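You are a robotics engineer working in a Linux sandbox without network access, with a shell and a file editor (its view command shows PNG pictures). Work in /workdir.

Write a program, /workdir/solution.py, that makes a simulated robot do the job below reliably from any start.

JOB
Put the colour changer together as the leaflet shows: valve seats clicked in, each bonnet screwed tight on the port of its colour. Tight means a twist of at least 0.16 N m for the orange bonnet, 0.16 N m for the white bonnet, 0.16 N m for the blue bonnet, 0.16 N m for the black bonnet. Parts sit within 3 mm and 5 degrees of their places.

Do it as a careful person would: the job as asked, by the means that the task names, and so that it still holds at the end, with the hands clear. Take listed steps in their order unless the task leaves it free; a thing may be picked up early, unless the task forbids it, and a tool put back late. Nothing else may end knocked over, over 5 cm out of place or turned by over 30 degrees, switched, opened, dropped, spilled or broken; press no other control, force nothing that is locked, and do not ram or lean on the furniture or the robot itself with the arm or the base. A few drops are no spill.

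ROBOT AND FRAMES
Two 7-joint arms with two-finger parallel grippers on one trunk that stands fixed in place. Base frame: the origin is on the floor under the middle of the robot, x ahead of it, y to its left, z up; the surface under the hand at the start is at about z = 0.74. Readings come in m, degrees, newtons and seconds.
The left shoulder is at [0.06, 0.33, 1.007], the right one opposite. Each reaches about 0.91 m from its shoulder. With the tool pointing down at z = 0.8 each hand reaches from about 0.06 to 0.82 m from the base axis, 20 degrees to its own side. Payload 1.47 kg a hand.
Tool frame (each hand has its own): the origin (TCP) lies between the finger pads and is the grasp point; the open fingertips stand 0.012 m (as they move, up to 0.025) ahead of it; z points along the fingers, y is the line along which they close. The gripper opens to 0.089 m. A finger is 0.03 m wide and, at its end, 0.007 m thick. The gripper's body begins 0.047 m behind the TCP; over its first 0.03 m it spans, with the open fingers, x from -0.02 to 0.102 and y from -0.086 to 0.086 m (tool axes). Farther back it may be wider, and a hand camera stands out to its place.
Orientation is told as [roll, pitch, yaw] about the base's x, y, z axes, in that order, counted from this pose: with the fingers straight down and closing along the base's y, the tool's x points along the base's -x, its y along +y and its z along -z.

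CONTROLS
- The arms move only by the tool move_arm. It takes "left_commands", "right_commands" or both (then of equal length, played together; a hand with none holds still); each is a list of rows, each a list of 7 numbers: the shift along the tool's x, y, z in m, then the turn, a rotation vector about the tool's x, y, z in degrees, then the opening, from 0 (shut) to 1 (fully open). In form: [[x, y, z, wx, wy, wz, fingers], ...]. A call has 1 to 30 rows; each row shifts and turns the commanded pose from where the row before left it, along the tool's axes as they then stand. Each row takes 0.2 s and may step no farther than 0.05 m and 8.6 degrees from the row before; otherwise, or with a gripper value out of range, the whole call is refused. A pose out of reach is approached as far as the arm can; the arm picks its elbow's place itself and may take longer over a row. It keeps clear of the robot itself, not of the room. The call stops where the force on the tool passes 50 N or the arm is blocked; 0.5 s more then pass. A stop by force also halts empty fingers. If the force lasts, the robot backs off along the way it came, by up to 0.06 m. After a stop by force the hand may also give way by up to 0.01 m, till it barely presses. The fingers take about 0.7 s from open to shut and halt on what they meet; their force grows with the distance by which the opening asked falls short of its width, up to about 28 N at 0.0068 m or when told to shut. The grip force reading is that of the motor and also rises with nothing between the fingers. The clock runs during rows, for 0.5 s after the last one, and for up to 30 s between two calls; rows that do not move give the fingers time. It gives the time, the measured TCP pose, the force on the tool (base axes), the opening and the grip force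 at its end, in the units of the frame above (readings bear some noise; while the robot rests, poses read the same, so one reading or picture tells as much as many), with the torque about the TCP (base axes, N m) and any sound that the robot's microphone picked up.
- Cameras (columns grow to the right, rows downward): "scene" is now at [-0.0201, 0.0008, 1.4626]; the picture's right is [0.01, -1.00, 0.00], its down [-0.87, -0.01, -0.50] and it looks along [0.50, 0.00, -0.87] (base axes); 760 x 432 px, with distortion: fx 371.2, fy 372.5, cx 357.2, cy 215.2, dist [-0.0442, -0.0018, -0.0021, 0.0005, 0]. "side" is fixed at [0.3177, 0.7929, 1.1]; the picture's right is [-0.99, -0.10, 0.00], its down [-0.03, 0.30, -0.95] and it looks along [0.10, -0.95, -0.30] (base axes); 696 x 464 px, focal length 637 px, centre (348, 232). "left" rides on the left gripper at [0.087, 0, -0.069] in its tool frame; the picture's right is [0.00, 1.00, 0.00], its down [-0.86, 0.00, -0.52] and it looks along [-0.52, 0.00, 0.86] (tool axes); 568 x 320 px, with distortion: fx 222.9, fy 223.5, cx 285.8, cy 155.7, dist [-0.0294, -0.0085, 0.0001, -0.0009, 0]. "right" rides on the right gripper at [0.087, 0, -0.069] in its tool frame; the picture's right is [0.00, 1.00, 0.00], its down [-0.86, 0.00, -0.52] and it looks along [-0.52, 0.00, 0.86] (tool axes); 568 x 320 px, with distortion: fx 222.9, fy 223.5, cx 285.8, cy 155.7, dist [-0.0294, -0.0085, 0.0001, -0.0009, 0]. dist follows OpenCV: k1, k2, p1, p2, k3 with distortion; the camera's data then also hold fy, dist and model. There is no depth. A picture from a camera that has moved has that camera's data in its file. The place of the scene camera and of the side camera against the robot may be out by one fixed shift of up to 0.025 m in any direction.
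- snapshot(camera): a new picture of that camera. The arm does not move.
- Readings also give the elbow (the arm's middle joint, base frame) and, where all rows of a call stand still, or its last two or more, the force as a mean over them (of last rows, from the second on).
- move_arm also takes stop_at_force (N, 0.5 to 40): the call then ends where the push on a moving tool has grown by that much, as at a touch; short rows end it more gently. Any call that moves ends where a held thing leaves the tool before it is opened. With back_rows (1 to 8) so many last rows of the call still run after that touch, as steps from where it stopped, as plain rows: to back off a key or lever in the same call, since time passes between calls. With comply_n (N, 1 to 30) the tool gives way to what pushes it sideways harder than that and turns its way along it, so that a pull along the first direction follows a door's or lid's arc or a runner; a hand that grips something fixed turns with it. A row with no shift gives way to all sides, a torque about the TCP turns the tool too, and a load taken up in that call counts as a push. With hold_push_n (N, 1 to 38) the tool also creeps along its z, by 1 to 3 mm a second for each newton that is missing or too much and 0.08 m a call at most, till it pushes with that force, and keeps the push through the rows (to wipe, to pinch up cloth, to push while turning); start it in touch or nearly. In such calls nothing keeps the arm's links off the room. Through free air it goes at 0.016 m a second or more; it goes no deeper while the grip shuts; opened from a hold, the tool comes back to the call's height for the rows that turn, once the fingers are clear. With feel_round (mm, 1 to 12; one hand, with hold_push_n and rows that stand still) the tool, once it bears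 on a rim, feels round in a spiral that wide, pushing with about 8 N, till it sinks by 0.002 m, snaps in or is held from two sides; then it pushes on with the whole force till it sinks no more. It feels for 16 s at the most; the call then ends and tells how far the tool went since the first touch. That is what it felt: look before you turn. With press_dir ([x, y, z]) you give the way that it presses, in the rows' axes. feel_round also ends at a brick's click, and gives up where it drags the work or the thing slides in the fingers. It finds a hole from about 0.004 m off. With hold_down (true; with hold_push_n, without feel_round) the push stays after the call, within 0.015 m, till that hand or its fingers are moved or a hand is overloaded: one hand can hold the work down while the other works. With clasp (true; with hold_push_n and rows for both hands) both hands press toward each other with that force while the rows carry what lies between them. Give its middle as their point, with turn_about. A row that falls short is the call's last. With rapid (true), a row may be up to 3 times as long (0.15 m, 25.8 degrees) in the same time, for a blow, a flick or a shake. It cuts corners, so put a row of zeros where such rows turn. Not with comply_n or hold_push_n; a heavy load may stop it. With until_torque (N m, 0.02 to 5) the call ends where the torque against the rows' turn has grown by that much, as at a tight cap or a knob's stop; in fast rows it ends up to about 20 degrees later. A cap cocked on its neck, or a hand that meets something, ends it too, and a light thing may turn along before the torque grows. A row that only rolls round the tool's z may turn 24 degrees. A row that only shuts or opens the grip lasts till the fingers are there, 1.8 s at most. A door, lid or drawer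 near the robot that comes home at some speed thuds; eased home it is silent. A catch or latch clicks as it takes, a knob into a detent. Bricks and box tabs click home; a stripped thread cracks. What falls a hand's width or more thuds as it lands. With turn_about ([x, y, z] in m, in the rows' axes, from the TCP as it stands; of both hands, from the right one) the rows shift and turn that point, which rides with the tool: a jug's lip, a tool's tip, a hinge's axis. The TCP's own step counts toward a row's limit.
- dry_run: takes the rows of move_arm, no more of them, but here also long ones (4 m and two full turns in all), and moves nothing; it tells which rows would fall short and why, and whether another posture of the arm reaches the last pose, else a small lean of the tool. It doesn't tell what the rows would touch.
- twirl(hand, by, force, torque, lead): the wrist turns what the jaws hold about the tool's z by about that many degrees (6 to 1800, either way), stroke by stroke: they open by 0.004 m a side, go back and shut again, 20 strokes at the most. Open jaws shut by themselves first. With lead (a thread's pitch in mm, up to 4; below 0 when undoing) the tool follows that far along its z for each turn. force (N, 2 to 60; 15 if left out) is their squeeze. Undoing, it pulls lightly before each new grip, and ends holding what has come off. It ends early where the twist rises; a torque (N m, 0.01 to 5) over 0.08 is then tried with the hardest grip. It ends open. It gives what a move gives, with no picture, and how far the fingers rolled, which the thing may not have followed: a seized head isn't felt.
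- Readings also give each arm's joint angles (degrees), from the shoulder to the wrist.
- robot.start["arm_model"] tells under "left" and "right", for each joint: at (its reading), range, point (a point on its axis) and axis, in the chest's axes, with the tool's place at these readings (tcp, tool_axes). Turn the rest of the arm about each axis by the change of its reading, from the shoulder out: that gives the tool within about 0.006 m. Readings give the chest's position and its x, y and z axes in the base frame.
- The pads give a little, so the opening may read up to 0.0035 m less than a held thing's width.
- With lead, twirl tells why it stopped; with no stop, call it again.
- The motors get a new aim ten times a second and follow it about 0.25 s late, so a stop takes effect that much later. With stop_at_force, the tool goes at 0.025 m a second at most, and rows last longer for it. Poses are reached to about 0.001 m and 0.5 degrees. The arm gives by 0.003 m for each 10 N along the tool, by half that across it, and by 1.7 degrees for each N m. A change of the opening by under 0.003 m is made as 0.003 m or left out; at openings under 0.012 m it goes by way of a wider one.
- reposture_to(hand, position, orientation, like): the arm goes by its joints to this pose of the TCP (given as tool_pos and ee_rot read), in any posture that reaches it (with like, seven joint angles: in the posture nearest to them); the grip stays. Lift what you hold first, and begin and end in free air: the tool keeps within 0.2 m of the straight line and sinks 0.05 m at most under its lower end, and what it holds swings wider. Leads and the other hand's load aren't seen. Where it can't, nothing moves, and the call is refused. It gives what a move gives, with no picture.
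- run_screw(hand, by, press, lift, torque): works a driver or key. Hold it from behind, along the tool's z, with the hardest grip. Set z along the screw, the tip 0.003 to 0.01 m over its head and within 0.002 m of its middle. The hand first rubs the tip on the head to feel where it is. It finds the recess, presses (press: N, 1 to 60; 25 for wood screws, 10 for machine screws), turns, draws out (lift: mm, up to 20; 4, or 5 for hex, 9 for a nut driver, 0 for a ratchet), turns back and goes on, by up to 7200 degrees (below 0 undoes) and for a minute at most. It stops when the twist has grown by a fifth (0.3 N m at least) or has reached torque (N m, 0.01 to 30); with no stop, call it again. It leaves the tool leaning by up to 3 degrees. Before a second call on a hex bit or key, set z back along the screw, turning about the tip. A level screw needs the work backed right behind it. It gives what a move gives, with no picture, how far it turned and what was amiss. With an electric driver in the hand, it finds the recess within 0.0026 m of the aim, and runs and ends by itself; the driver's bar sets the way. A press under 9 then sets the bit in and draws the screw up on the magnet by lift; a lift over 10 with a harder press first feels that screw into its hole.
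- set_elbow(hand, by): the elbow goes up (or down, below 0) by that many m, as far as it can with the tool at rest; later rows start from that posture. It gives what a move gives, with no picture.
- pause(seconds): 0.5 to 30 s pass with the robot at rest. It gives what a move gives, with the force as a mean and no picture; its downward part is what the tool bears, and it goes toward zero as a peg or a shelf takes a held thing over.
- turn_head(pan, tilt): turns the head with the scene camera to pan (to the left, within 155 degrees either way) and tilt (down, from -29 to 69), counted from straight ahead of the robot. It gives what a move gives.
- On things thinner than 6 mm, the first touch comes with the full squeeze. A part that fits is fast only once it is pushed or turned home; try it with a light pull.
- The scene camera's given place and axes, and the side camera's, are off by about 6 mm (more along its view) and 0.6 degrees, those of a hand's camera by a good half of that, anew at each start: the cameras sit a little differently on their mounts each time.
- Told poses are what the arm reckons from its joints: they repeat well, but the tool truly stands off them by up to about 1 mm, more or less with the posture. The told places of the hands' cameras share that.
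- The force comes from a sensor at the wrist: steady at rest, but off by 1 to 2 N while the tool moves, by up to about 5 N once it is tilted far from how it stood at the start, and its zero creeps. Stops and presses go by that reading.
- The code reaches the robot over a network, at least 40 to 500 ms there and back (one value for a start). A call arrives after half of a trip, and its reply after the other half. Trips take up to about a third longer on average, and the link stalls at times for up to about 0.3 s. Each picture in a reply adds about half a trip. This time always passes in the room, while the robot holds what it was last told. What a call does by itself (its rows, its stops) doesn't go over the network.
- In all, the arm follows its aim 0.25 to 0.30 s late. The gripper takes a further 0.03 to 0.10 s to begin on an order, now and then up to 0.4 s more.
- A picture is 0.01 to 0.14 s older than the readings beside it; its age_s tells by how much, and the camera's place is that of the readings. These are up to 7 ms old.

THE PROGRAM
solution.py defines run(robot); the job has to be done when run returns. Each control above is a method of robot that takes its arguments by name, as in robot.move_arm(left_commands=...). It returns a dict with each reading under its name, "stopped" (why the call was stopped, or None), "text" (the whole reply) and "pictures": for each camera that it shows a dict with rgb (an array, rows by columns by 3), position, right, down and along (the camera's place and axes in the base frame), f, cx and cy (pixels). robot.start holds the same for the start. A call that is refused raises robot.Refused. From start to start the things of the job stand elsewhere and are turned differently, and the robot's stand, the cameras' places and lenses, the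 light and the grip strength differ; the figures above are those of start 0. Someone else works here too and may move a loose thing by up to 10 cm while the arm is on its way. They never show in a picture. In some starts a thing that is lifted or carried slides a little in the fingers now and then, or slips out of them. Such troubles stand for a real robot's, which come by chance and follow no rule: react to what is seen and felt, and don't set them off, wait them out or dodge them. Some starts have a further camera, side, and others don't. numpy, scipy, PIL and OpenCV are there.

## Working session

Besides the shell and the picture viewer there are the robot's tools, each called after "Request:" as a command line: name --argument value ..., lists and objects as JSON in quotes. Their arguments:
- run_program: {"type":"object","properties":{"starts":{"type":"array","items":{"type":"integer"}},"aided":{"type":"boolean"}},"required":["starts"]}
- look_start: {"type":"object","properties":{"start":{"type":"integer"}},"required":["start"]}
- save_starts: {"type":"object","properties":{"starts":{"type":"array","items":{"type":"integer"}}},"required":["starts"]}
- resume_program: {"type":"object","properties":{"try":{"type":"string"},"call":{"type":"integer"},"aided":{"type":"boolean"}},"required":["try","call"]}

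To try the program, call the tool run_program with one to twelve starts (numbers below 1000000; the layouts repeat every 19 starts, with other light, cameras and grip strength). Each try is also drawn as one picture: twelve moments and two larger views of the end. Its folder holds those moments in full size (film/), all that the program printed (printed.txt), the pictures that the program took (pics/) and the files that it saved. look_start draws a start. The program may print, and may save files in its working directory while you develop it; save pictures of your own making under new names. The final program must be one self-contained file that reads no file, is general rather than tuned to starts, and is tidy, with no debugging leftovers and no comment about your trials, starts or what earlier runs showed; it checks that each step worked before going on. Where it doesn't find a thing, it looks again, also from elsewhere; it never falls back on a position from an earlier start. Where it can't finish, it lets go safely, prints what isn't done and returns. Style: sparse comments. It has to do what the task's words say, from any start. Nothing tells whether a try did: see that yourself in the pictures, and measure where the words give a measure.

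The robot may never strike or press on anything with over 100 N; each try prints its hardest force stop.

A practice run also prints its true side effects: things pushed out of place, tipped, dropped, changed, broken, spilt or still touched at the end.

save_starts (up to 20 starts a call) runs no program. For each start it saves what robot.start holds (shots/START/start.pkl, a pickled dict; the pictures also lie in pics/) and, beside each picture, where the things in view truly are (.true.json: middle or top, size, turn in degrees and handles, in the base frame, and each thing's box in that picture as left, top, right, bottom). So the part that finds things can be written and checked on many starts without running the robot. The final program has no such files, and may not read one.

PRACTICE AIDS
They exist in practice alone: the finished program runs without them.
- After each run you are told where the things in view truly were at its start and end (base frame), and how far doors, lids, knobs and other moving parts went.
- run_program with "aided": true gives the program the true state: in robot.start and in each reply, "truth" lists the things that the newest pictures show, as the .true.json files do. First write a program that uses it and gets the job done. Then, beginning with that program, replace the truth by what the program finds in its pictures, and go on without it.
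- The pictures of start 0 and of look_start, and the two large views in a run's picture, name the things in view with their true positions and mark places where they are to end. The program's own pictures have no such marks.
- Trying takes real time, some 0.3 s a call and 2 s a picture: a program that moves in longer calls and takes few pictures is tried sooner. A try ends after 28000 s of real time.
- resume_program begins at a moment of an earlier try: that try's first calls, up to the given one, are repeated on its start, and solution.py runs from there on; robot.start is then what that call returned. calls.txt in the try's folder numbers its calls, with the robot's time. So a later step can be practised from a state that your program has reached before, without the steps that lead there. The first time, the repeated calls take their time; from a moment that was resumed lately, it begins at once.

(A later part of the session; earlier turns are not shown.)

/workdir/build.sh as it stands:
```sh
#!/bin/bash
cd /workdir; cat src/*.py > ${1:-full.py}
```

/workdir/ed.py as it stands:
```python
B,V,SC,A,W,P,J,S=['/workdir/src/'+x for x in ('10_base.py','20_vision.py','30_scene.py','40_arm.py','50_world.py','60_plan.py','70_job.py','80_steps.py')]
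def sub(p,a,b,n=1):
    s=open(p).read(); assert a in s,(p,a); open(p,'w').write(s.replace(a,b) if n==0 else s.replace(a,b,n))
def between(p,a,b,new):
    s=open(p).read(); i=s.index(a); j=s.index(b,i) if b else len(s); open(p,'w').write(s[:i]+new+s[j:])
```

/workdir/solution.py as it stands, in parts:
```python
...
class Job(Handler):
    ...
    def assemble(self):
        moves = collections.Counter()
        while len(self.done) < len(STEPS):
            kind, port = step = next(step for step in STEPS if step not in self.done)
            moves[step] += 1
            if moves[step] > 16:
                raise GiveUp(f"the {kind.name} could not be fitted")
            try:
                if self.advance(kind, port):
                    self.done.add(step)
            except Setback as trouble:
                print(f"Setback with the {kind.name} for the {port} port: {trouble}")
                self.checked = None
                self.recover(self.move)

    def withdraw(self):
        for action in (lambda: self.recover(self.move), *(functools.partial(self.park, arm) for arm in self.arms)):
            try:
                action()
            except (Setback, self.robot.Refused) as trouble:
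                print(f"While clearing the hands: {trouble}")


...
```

```bash
cd /workdir; cat src/20_vision.py
```

```text
# ---------------------------------------------------------------- pictures

@dataclass
class Outline:
    """Points on visible edges, the way across each edge, and the colours behind and ahead."""
    points: np.ndarray
    across: np.ndarray
    inner: np.ndarray
    outer: np.ndarray

    def moved(self, rotation, shift):
        return Outline(self.points @ rotation.T + shift, self.across @ rotation.T, self.inner, self.outer)

    def only(self, keep):
        return Outline(self.points[keep], self.across[keep], self.inner[keep], self.outer[keep])


def joined(outlines):
    return Outline(*(np.concatenate([getattr(o, name) for o in outlines])
                     for name in ("points", "across", "inner", "outer")))


def circle(count):
    a = (np.arange(count) + 0.5) * 2 * np.pi / count
    return np.column_stack([np.cos(a), np.sin(a), 0 * a])


def straight_edge(a, b, count, inner, outer=ANY):
    """A level edge from a to b, with the inner colour on its left."""
    points = a + (b - a) * ((np.arange(count) + 0.5) / count)[:, None]
    return Outline(points, np.tile(unit(np.cross(b - a, UP)), (count, 1)),
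                   np.full(count, inner), np.full(count, outer))


def first_hit(kind, origins, way):
    """Colour, depth and surface normal where parallel rays meet a part, in its own frame and in mm."""
    depth, colour, normal = np.full(len(origins), np.inf), np.full(len(origins), ANY), 0 * origins
    a, b = way[:2] @ way[:2], origins[:, :2] @ way[:2]
    for low, high, radius, bore, paint in kind.tubes:
        hits = []
        for r, sign, seen in ((radius, -1, paint), (bore, 1, HOLE)):
            disc = b * b - a * ((origins[:, :2] ** 2).sum(1) - r * r)
            t = (-b + sign * np.sqrt(np.abs(disc))) / a
            at = origins + t[:, None] * way
            hits.append((t, (disc > 0) & (at[:, 2] >= low) & (at[:, 2] <= high) & (r > 0), seen, unit(at * [1, 1, 0])))
        for z, sign in ((low, -1), (high, 1)):
            t = (z - origins[:, 2]) / way[2]
            r = np.linalg.norm(origins[:, :2] + t[:, None] * way[:2], axis=1)
            hits.append((t, (r >= bore) & (r <= radius), paint, 0 * origins + sign * UP))
        for t, ok, seen, facing in hits:
            ok = ok & (t < depth)
            depth[ok], colour[ok], normal[ok] = t[ok], seen, facing[ok]
    return colour, depth, normal


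@functools.lru_cache(maxsize=None)
def template(kind, view_angle, gap):
    """A part's edges and creases, seen at view_angle from its axis, and the normals either side."""
    way = heading(0, 90 - view_angle)
    pitch = max(1.2 * gap, kind.radius / MM / 7)
    points, along = [], []
    for low, high, radius, bore, _ in kind.tubes:
        for r, z in itertools.product((radius, bore) if bore else (radius,), (low, high)):
            ring = circle(max(6, int(2 * np.pi * r / pitch)))
            points.append(ring * r + UP * z)
            along.append(np.cross(UP, ring))
        count = int(round((high - low) * way[0] / pitch))
        for side in (-radius, radius) if count else ():
            z = low + (high - low) * (np.arange(count) + 0.5) / count
            points.append(np.column_stack([0 * z, 0 * z + side, z]))
            along.append(np.tile(UP, (count, 1)))
    points, across = np.concatenate(points), np.cross(way, np.concatenate(along))
    length = np.linalg.norm(across, axis=1)
    across = unit(across)
    (a, _, na), (b, _, nb), (near_a, da, near_na), (near_b, db, near_nb) = (
        first_hit(kind, points + s * across, way) for s in (-gap, gap, -0.01, 0.01))
    crease = (a == b) & (np.abs(na - nb)[:, 2] > 0.5) & (np.abs(near_na - near_nb)[:, 2] > 0.5)
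    keep = (((a != b) & (near_a != near_b) | crease) & (np.maximum(a, b) > HOLE)
            & (np.minimum(da, db) > -2.5) & (length > 0.15))
    swap = a < b
    across[swap] *= -1
    normals = np.where(swap[:, None], [nb, na], [na, nb])
    flat = points - np.outer(points @ way, way)
    chosen = []
    for i in np.flatnonzero(keep):
        if all(np.linalg.norm(flat[chosen] - flat[i], axis=1) + 2 * pitch * (across[chosen] @ across[i] < 0)
               > 0.7 * pitch):
            chosen.append(i)
    return Outline(points * MM, across, np.maximum(a, b), np.minimum(a, b)).only(chosen), normals[:, chosen]


def bench_colour(rgb):
    """The median of the greenish grey pixels, or None where there are too few."""
    v = cv2.blur(rgb, (5, 5))[::3, ::3].reshape(-1, 3).astype(float) + 1
    green = np.log(v[:, 1]) - 0.5 * np.log(v[:, 0] * v[:, 2])
    v = v[(green > 0.05) & (green < 0.22) & (v[:, 1] > 60) & (np.abs(np.log(v[:, 0] / v[:, 2]) + 0.1) < 0.25)]
    return np.median(v, 0) if len(v) > 500 else None


def colour_gates(shade):
    """How well each pixel suits each colour; shade is the log of its ratio to the bench."""
    light = shade[..., 1]
    red, blue = shade[..., 0] - light, shade[..., 2] - light
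    grey = ramp(np.hypot(red - 0.15, blue - 0.05), 0.42, 0.26)
    bench = ramp(np.hypot(red, blue), 0.13, 0.06) * ramp(light, -0.8, -0.5) * ramp(light, 0.4, 0.25)
    gates = {ANY: 1 + 0 * light, HOLE: 1 + 0 * light, BENCH: bench,
             WHITE: grey * ramp(light, -0.45, -0.1) * ramp(red + 0.3 * np.maximum(light, 0), 0.04, 0.11),
             SHADED_WHITE: grey * ramp(light, -1.1, -0.7) * (1 - 0.4 * bench),
             BLACK: ramp(np.hypot(red - 0.1, blue - 0.1), 0.55, 0.35) * ramp(light, -0.2, -0.55) * (1 - 0.7 * bench),
             COILS: ramp(np.hypot(red - 0.1, blue - 0.1), 0.55, 0.35) * ramp(light, 0.1, -0.3) * (1 - 0.8 * bench),
             STEEL: grey * ramp(red + blue, 0.05, 0.16),
             ORANGE: ramp(red, 0.35, 0.55) * ramp(blue, -0.7, -0.45),
             BLUE: ramp(blue - red, 0.35, 0.7) * ramp(shade[..., 2], -1.5, -0.9),
             YELLOW: ramp(blue, -0.25, -0.55) * ramp(red, 0.1, 0.22) * ramp(red + 0.6 * blue, 0.45, 0.2)}
    return np.concatenate([gates[c] for c in sorted(gates)]).astype(np.float32)


def disc(size):
    return cv2.getStructuringElement(cv2.MORPH_ELLIPSE, (size, size))


def lookup(image, uv):
    flat = uv.reshape(-1, uv.shape[-2], 2).astype(np.float32)
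    out = cv2.remap(image, flat, None, cv2.INTER_LINEAR, borderMode=cv2.BORDER_CONSTANT)
    return out.reshape(uv.shape[:-1] + image.shape[2:])


class View:
    """One picture with its camera."""

    def __init__(self, picture, bench):
        self.rgb = picture["rgb"]
        self.bench = bench
        self.height, self.width = self.rgb.shape[:2]
        self.focal = np.array([picture["f"], picture.get("fy", picture["f"])])
        self.middle = np.array([picture["cx"], picture["cy"]])
        self.dist = np.array(picture.get("dist", np.zeros(5)), float)
        u, _, vt = np.linalg.svd(np.column_stack([picture["right"], picture["down"], picture["along"]]))
        self.told = np.array(picture["position"], float), u @ vt
        self.mount(np.zeros(6))
        self.clear = np.zeros((self.height, self.width), np.float32)
        self.clear[1:-1, 1:-1] = 1
        self.backdrop = np.zeros_like(self.clear)   # 1 on the manifold, 2 on its top
        self.layers, self.dulled = {}, None
        self.shadowed = False   # under the gripper, colours and shading tell nothing

    def suited_to(self, kind):
        """For the spring, the picture with finely striped patches made dark and the backdrop pale."""
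        if kind is not SPRING:
            return self
        if self.dulled is None:
            self.dulled = copy.copy(self)
            low, high = (cv2.morphologyEx(self.rgb, way, disc(5)) + 1.0 for way in (cv2.MORPH_OPEN, cv2.MORPH_CLOSE))
            stripes = cv2.blur(np.log(high / low).mean(-1), (3, 3))
            patches = ramp(cv2.medianBlur(np.minimum(255 * stripes, 255).astype(np.uint8), 9) / 255, 0.1, 0.26)
            value = np.log(low.max(-1)).astype(np.float32)
            block_top = np.where(self.backdrop > 1, value, np.float32(0))
            darker = cv2.morphologyEx(block_top, cv2.MORPH_CLOSE, disc(31)) - value
            spots = cv2.morphologyEx(ramp(darker, 0.2, 0.55) * (self.backdrop > 0), cv2.MORPH_OPEN, disc(5))
            patches = cv2.morphologyEx(np.maximum(patches, spots), cv2.MORPH_OPEN, disc(7))
            self.dulled.rgb = np.where(self.backdrop[..., None] > 0, self.bench * (1 - 0.8 * patches[..., None]),
                                       low * (1 - 0.6 * ramp(stripes, 0.12, 0.4))[..., None])
            self.dulled.layers, self.dulled.dulled = {}, self.dulled
        return self.dulled

    def mount(self, error):
        """Sets the camera's shift and turn from its told place, in its own axes."""
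        place, axes = self.told
        self.place, self.axes = place + axes @ error[:3], axes @ spin(error[3:])

    def pixels(self, points):
        q = (points - self.place) @ self.axes
        depth = np.maximum(q[..., 2], 0.005)
        x, y = q[..., 0] / depth, q[..., 1] / depth
        r = np.minimum(x * x + y * y, 3.2)
        k1, k2, p1, p2, k3 = self.dist
        g = 1 + r * (k1 + r * (k2 + r * k3))
        return np.stack([x * g + np.clip(2 * p1 * x * y + p2 * (r + 2 * x * x), -0.1, 0.1),
                         y * g + np.clip(p1 * (r + 2 * y * y) + 2 * p2 * x * y, -0.1, 0.1)],
                        -1) * self.focal + self.middle

    def on_level(self, uv, z):
        flat = cv2.undistortPoints(((uv - self.middle) / self.focal).reshape(-1, 1, 2), np.eye(3), self.dist)
        ray = np.column_stack([flat[:, 0], np.ones(len(flat))]).reshape(uv.shape[:-1] + (3,)) @ self.axes.T
        return self.place + ray * ((z - self.place[2]) / np.minimum(ray[..., 2], -0.05))[..., None]

    def pixel_size(self, point):
        return np.sqrt(max((point - self.place) @ self.axes[:, 2], 0.02)
                       * np.linalg.norm(point - self.place)) / self.focal[0]

    def cover(self, mask, points, value):
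        hull = cv2.convexHull(np.clip(self.pixels(points), -5000, 5000).round().astype(np.int32))
        cv2.fillConvexPoly(mask, hull, value)

    def layer(self, gap):
        """Shade and colour gates, smoothed to suit samples gap pixels either side of an edge."""
        if gap not in self.layers:
            smooth = cv2.GaussianBlur(self.rgb.astype(np.float32), (0, 0), 0.5 * gap)
            shade = np.log((smooth + 6) / (self.bench + 6)).astype(np.float32)
            self.layers[gap] = shade, colour_gates(shade)
        return self.layers[gap]

    def gate(self, colour, gap):
        return self.layer(gap)[1][colour * self.height:(colour + 1) * self.height]

    def project(self, outline):
        uv = self.pixels(outline.points)
        tangent = np.cross(outline.across, outline.points - self.place)
        level = np.abs(outline.across[:, 2]) < 1e-9
        tangent[level] = np.cross(outline.across[level], UP)
        step = self.pixels(outline.points + 0.2 * MM * unit(tangent)) - uv
        normal = unit(step[:, ::-1] * [1, -1])
        side = ((self.pixels(outline.points + 0.2 * MM * outline.across) - uv) * normal).sum(1)
        return uv, normal * np.where(side < 0, -1, 1)[:, None]

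    def evidence(self, outline, uv, normal, gap):
        """For each edge sample: how well the colours suit, the contrast, and whether it is in sight."""
        shade, gates = self.layer(gap)
        a, b = uv - gap * normal, uv + gap * normal
        seen = lookup(self.clear, a) * lookup(self.clear, b)
        change = lookup(shade, a) - lookup(shade, b)
        light = change.mean(-1)
        tint = np.hypot(change[..., 0] - change[..., 1], change[..., 2] - change[..., 1])
        contrast = np.where(outline.outer == HOLE, np.maximum(light, 0),
                            np.where(np.isin(outline.inner, (BLACK, COILS)), np.maximum(-light, 0),
                                     np.hypot(light, 1.3 * tint)))
        rows = np.array([0.0, self.height])
        inner, outer = outline.inner[:, None] * rows, outline.outer[:, None] * rows
        suits = lookup(gates, a + inner) * np.where(outline.outer == ANY, 1 - 0.5 * lookup(gates, b + inner),
                                                    0.4 + 0.6 * lookup(gates, b + outer))
        return suits * seen, contrast, seen

    def match(self, outline, gap=1.3, shifts=np.zeros((1, 2)), hidden=0.25):
        """How well the picture shows an outline, from 0 to 1, at each shift in pixels."""
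        uv, normal = self.project(outline)
        suits, contrast, seen = self.evidence(outline, uv + shifts[:, None], normal, gap)
        good = suits * contrast / (contrast + 0.15)
        return (good.sum(-1) + hidden * 0.5 * (1 - seen).sum(-1)) / (
            seen.sum(-1) + hidden * 2 * (1 - seen).sum(-1) + 1e-6)

    def edges(self, outline, reach):
        """The nearby edge in the picture for each outline point: its pixel, its normal and a weight."""
        uv, normal = self.project(outline)
        offsets = np.arange(-reach - 1, reach + 1.01, 0.5)
        line = uv + offsets[:, None, None] * normal
        suits, contrast, _ = self.evidence(outline, line, normal, 1.3)
        strength = (suits + 0.02) * contrast * (1 - 0.5 * (offsets / (reach + 1)) ** 2)[:, None]
        best, index = strength.argmax(0), np.arange(len(uv))
        smooth = cv2.GaussianBlur(self.rgb.astype(np.float32), (0, 0), 0.6)
        slope = np.linalg.norm(lookup(smooth, line - 0.7 * normal) - lookup(smooth, line + 0.7 * normal), axis=-1)
        pull = slope ** 3 * np.exp(-0.5 * ((offsets[:, None] - offsets[best]) / 1.3) ** 2) + 1e-9
        offset = (pull * offsets[:, None]).sum(0) / pull.sum(0)
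        weight = suits[best, index] * ramp(contrast[best, index], 0.05, 0.35) * (np.abs(offset) < reach + 0.5)
        return uv + offset[:, None] * normal, normal, weight

    def outline_of(self, part, gap=1.3):
        way = unit(part.centre - self.place)
        view_angle = 3 * int(np.degrees(np.arccos(np.clip(way @ part.axis, -1, 1))) // 3) + 1.5
        gap_mm = 1.5 ** round(np.log(gap * self.pixel_size(part.centre) / MM) / np.log(1.5))
        outline, normals = template(part.kind, view_angle, gap_mm)
        axes = frame(part.axis, way)
        outline = outline.moved(axes, part.centre)
        if self.shadowed:
            outline.inner = outline.outer = np.full(len(outline.points), ANY)
            return outline
        # The light comes from above, so a crease shows where one of its faces looks up.
        lit_inner, lit_outer = normals @ axes[2]
        crease = outline.inner == outline.outer
        outline.across[crease & (lit_outer > lit_inner)] *= -1
        lit = np.where(crease, np.maximum(lit_inner, lit_outer), lit_inner)
        outline.inner = np.where((outline.inner == WHITE) & (lit < 0.45), SHADED_WHITE, outline.inner)
        outline.outer = np.where(crease, HOLE, np.where(outline.outer == WHITE, SHADED_WHITE, outline.outer))
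        shows = ~crease | (np.abs(lit_inner - lit_outer) > 0.7) & np.isin(outline.inner, (WHITE, YELLOW))
        return outline.only(shows & (outline.points[:, 2] > part.sunk_to))

    def on_stripe(self, part):
        """Whether a part's colour runs on to both sides of it, as on a painted line or a dark edge."""
        rings = np.array([circle(32) * max(part.kind.half, 0.014) * r + part.centre for r in (1.5, 2.1, 2.7)])
        gate = lookup(self.suited_to(part.kind).gate(part.kind.colour, 1.3), self.pixels(rings))
        ways = np.max([np.roll(gate, shift, 1) for shift in (-1, 0, 1)], 0).min(0)
        return part.kind.colour != WHITE and np.minimum(ways, np.roll(ways, 16)).max() > 0.4

    def score(self, part):
        """How well a part shows, with weight on its weakest side."""
        view, outline = self.suited_to(part.kind), self.outline_of(part)
        uv, normal = view.project(outline)
        suits, contrast, seen = (e[0] for e in view.evidence(outline, uv[None], normal, 1.3))
        good = suits * contrast / (contrast + 0.15)
        mean = (good.sum() + 0.12 * (1 - seen).sum()) / (seen.sum() + 0.5 * (1 - seen).sum() + 1e-6)
        sides = (circle(8)[:, :2] @ normal.T > 0.75) * (outline.outer == ANY)
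        weakest = np.sort((sides @ good + mean) / (sides @ seen + 1))[:2].mean()
        return float(0.6 * mean + 0.4 * min(weakest, mean))


def refine(part, views, reaches=(4, 2, 1.5), free=0.0, grip_axes=None):
    """Fits a part to the edges. Unless free, it keeps its rest on the bench or its slant between the pads."""
    if grip_axes is None:
        ways, axes = np.eye(3), frame(part.axis, UP)
        slope = 0.01 + 0.3 * free
        spread = [0.01, 0.01, (0.7 + 10 * free) * MM, slope if abs(part.axis[2]) > 0.95 else 0.3, slope]
    else:
        ways, axes = grip_axes, frame(part.axis, grip_axes[:, 1])
        spread = [2 * MM, 0.7 * MM, 2 * MM, 0.003 + 0.1 * free, 0.003]

    def posed(x):
        return Part(part.kind, part.centre + ways @ x[:3], spin(axes[:, :2] @ x[3:]) @ part.axis, 0.0, part.sunk_to)

    x = np.zeros(5)
    for reach in reaches:
        now = posed(x)
        back = spin(axes[:, :2] @ x[3:])
        sights = []
        for view in views:
            outline = view.outline_of(now)
            edges = view.suited_to(part.kind).edges(outline, reach)
            sights.append((view, (outline.points - now.centre) @ back, *edges))

        def residuals(y):
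            turned = spin(axes[:, :2] @ y[3:])
            r = [((v.pixels(p @ turned.T + part.centre + ways @ y[:3]) - uv) * n).sum(1)
                 for v, p, uv, n, _ in sights]
            return np.concatenate(r), np.concatenate([s[4] for s in sights])

        x = solve(residuals, spread, x, 3)
    fitted = posed(x)
    fitted.score = float(np.mean([view.score(fitted) for view in views]))
    return fitted


def fit_in_hand(expected, views, tool_axes):
    """The best fit of a held part, with less trust in one that has turned or slid."""
    fits = [(1.0, replace(expected, score=np.mean([view.score(expected) for view in views])))]
    slides = [(x, 0, 0) for x in (-12, -6, 6, 12)] + [(0, 0, z) for z in (6, 12) if z < expected.kind.bite - 4]
    for trust, free, slide in ((0.97, 0, (0, 0, 0)), (0.8, 1, (0, 0, 0)), *((0.75, 0, s) for s in slides)):
        start = replace(expected, centre=expected.centre + tool_axes @ slide * MM)
        fits.append((trust, refine(start, views, (5, 3, 2, 1.5), free, tool_axes)))
    return max(fits, key=lambda fit: fit[0] * fit[1].score)[1]


def openness(part, sign, views):
    """Above 0 where a bonnet's end shows a light rim round a bore, below 0 where it is even, else 0."""
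    end = part.centre + sign * part.kind.half * part.axis
    view = max(views, key=lambda v: sign * unit(v.place - end) @ part.axis)
    if sign * unit(view.place - end) @ part.axis < 0.2:
        return 0.0
    flanks = np.array([heading(a) for a in range(-85, 86, 10) if abs(a) > 40]) @ frame(part.axis, UP).T
    bore, rim = (lookup(view.layer(1.3)[0], view.pixels(end + r * MM * flanks)).mean(-1) for r in (11, 15.4))
    return np.median(rim - bore) - (0.18 if abs(part.axis[2]) < 0.7 else 0.3)


def right_way_round(part, views):
    """A bonnet's outline is nearly the same both ways round, so its ends decide."""
    if part.kind in BONNETS.values() and openness(part, 1, views) > openness(part, -1, views):
        return refine(Part(part.kind, part.centre, -part.axis), views)
    return part


def rests(kind, floor):
    """The ways a part can rest on a level surface, as (height of its middle, axis)."""
    poses = [(floor + kind.half, axis) for axis in {NEEDLE: (), SPRING: (UP,)}.get(kind, (UP, -UP))]
    step = 15 if kind.half > 15 * MM else 30
    for height, slope in kind.lying:
        poses += [(floor + height * MM, heading(a, slope)) for a in range(0, 180 if kind is SPRING else 360, step)]
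    return poses


def search(view, kind, uv, poses, span=0.0, sunk_to=0.0, best=3):
    """The best fits of a part whose middle lies near a pixel."""
    view = view.suited_to(kind)
    size = view.pixel_size(view.on_level(uv, poses[0][0]))
    gap = 1.3 * 2 ** max(0, round(np.log2(max(kind.radius, 0.6 * kind.half) / size / 7)))
    span = max(span, kind.half if kind in (STRAINER, NEEDLE) else 0.7 * kind.radius)
    steps = np.arange(-int(span / size / gap) - 1, int(span / size / gap) + 2) * gap
    shifts = np.array(list(itertools.product(steps, steps)))
    found = []
    for z, axis in poses:
        fit = view.match(view.outline_of(Part(kind, view.on_level(uv, z), axis, 0, sunk_to), gap), gap, shifts)
        found.append((fit.max() + 0.08 * (axis[2] > 0.95), z, axis, shifts[fit.argmax()]))
    found.sort(key=lambda f: -f[0])
    chosen = []
    for fit, z, axis, shift in found:
        if fit > 0.2 and len(chosen) < best and all(axis @ p.axis < 0.75 or abs(z - p.centre[2]) > 7 * MM
                                                    for p in chosen):
            chosen.append(Part(kind, view.on_level(uv + shift, z), axis, 0, sunk_to))
    return sorted((refine(p, [view], (1.5 * gap, 2, 1.5)) for p in chosen), key=lambda p: -p.merit)


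def seeds(view, kind, allowed, count):
    """Pixels at the middle of patches of a part's colour and of about its size."""
    gate = view.suited_to(kind).gate(kind.colour, 1.3) * allowed
    rows, columns = np.mgrid[:view.height:8, :view.width:8]
    ground = view.on_level(np.stack([columns, rows], -1).astype(float), TABLE + 0.02) - view.place
    size = np.sqrt(np.maximum(ground @ view.axes[:, 2], 0.02) * np.linalg.norm(ground, axis=-1))
    radius = cv2.resize(kind.radius * view.focal[0] / size, (view.width, view.height))
    response = np.zeros_like(gate)
    for r in 2.0 * 1.5 ** np.arange(8):
        here = (radius > r / 1.23) & (radius <= r * 1.23)
        if (here & (gate > 0.3)).any():
            blob = cv2.GaussianBlur(gate, (0, 0), 0.6 * r) - cv2.GaussianBlur(gate, (0, 0), 1.5 * r)
            response[here] = blob[here]
    found = []
    response *= allowed
    while len(found) < count and response.max() > 0.1:
        row, column = np.unravel_index(response.argmax(), response.shape)
        found.append(np.array([column, row], float))
        cv2.circle(response, (int(column), int(row)), int(1.5 * radius[row, column]) + 1, 0, -1)
    return found
```

```bash
cd /workdir; cat src/30_scene.py
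```

```text
# ---------------------------------------------------------------- the fixed things

@dataclass
class Fixture:
    """Something that stands level: its middle and its turn in radians."""
    centre: np.ndarray
    yaw: float
    score: float = 0.0

    @property
    def axes(self):
        return spin(UP * self.yaw)

    def local(self, points):
        return (points - self.centre) @ self.axes

    def world(self, points):
        return np.asarray(points) @ self.axes.T + self.centre

    def nudged(self, x):
        return Fixture(self.centre + x[:3], self.yaw + x[3], self.score)

    def port(self, name):
        return self.world([0, PORTS[name], 0])


def box_corners(low, high):
    return np.array(list(itertools.product(*zip(low, high))), float)


def ring_outline(view, manifold):
    """The coloured rings round the ports, in the manifold's frame, less what the necks hide."""
    eye = manifold.local(view.place)
    rings = []
    for name, offset in PORTS.items():
        out, middle = circle(40), np.array([0, offset, 0])
        points = middle + 23 * MM * out
        lifted = points + (eye - points) * (NECK_TOP - BLOCK_TOP) / eye[2]
        ring = Outline(points, out, np.full(40, PAINT[name]), np.full(40, ANY))
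        rings.append(ring.only(np.linalg.norm((lifted - middle)[:, :2], axis=1) > 16 * MM))
    return joined(rings)


def stand_outline(*_):
    corners = np.array([[-45, -75, 0], [45, -75, 0], [45, 75, 0], [-45, 75, 0]]) * MM
    return joined([straight_edge(corners[i], corners[(i + 1) % 4], 24 if i % 2 else 14, WHITE) for i in range(4)])


def leaflet_outline(*_):
    """Its foot and the start of its sides; x points away from its face."""
    foot = straight_edge(np.array([0, 0.21, 0]), np.array([0, -0.21, 0]), 60, WHITE)
    rise = np.linspace(0.01, 0.1, 12)[:, None] * [np.sin(LEAFLET_LEAN), 0, np.cos(LEAFLET_LEAN)]
    sides = [Outline(rise + [0, 0.21 * s, 0], np.tile([0, s, 1e-6], (12, 1)), np.full(12, WHITE), np.full(12, ANY))
             for s in (-1, 1)]
    return joined([foot] + sides)


def scan(view, outline_of, guess, span, turns, gap):
    """The best place for a fixture within span of a guess, over some turns in degrees."""
    middle = view.pixels(guess.centre)
    count = int(span / view.pixel_size(guess.centre) / gap) + 1
    shifts = np.array(list(itertools.product(np.arange(-count, count + 1) * gap, repeat=2)))
    best = Fixture(guess.centre, guess.yaw, -1)
    for turn in turns:
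        yaw = guess.yaw + np.radians(turn)
        fit = view.match(outline_of(view, guess).moved(spin(UP * yaw), guess.centre), gap, shifts)
        if fit.max() > best.score:
            best = Fixture(view.on_level(middle + shifts[fit.argmax()], guess.centre[2]), yaw, fit.max())
    return best


def fixture_edges(view, outline_of, fixture, reach):
    outline = outline_of(view, fixture)
    return (outline.points, *view.edges(outline.moved(fixture.axes, fixture.centre), reach))


def settle(view, outline_of, fixture, reaches=(4, 2, 1.5), spread=(0.01, 0.01, 0.3 * MM, 0.05)):
    """Fits a fixture to the edges in a picture."""
    x = np.zeros(4)
    for reach in reaches:
        points, uv, normal, weight = fixture_edges(view, outline_of, fixture.nudged(x), reach)
        x = solve(lambda y: (((view.pixels(fixture.nudged(y).world(points)) - uv) * normal).sum(1), weight),
                  spread, x, 3)
    fitted = fixture.nudged(x)
    fitted.score = view.match(outline_of(view, fitted).moved(fitted.axes, fitted.centre))[0]
    return fitted


def top_view(view, colour, z, step):
    """A colour gate mapped onto a level plane over the bench, with the cells' places."""
    x, y = np.meshgrid(np.arange(0.12, 0.9, step), np.arange(-0.5, 0.55, step), indexing="ij")
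    cells = np.stack([x, y, 0 * x + z], -1)
    uv = view.pixels(cells)
    return lookup(view.gate(colour, 1.3), uv) * lookup(view.clear, uv), cells


def find_manifold(view):
    step = 2 * MM
    r = np.hypot(*np.mgrid[-13:14, -13:14]) * step
    ring, core = ((r > 15 * MM) & (r < 23 * MM)).astype(np.float32), (r < 9 * MM).astype(np.float32)
    rings = {}
    for name, hollow, weight in (("orange", 0.7, 1), ("white", 0.3, 0.4), ("blue", 0.7, 1), ("black", 0, 0.4)):
        plane, cells = top_view(view, PAINT[name], BLOCK_TOP, step)
        rings[name] = weight * cv2.filter2D(plane, -1, ring / ring.sum() - hollow * core / core.sum())
    best = Fixture(np.zeros(3), 0, -1)
    for yaw in np.radians(np.arange(-60, 60, 1.5)):
        total = sum(cv2.warpAffine(rings[name], np.array([[1, 0, -offset * np.cos(yaw) / step],
                                                          [0, 1, offset * np.sin(yaw) / step]]), plane.shape[::-1])
                    for name, offset in PORTS.items())
        if total.max() > best.score:
            best = Fixture(cells[np.unravel_index(total.argmax(), total.shape)], yaw, total.max())
    return settle(view, ring_outline, best, (2, 1.5)) if best.score > 1 else None


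def calibrate(views, manifolds):
    """A hand camera's mounting error and the manifold's place, from sights of its rings."""
    spread = [3 * MM] * 3 + [0.008] * 3 + [0.03, 0.03, 0.5 * MM, 0.05]
    guess = Fixture(np.mean([m.centre for m in manifolds], 0) * [1, 1, 0] + UP * BLOCK_TOP,
                    np.mean([m.yaw for m in manifolds]))
    x = np.zeros(10)
    for reach in (2, 2, 1.5):
        sights = [fixture_edges(v, ring_outline, m, reach) for v, m in zip(views, manifolds)]

        def residuals(y):
            r = []
            for view, (points, uv, normal, _) in zip(views, sights):
                view.mount(y[:6])
                r.append(((view.pixels(guess.nudged(y[6:]).world(points)) - uv) * normal).sum(1))
            return np.concatenate(r), 0.3 * np.concatenate([s[3] for s in sights])

        x = solve(residuals, spread, x, 8)
        for view in views:
            view.mount(x[:6])
        manifolds = [settle(v, ring_outline, guess.nudged(x[6:]), (2,)) for v in views]
    return x[:6], guess.nudged(x[6:])
```

```bash
cd /workdir; cat > /tmp/e.py <<'E'
import sys; sys.path.insert(0,'/workdir')
from ed import *
sub(S,'''            except Setback as trouble:
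                print(f"Setback with''','''            except (Setback, self.robot.Refused) as trouble:
                print(f"Setback with''')
E
python3 /tmp/e.py; ./build.sh; ./build.sh solution.py; python3 unused.py; python3 -c "import solution"; grep -n -E "truth|pickle|open\(|TESTDROP" solution.py; md5sum solution.py; wc -l solution.py
```

```text
never read: ['_', 'run']
undefined: []
5cd5488dbde75337c3d7f816e4094df7  solution.py
2219 solution.py
```

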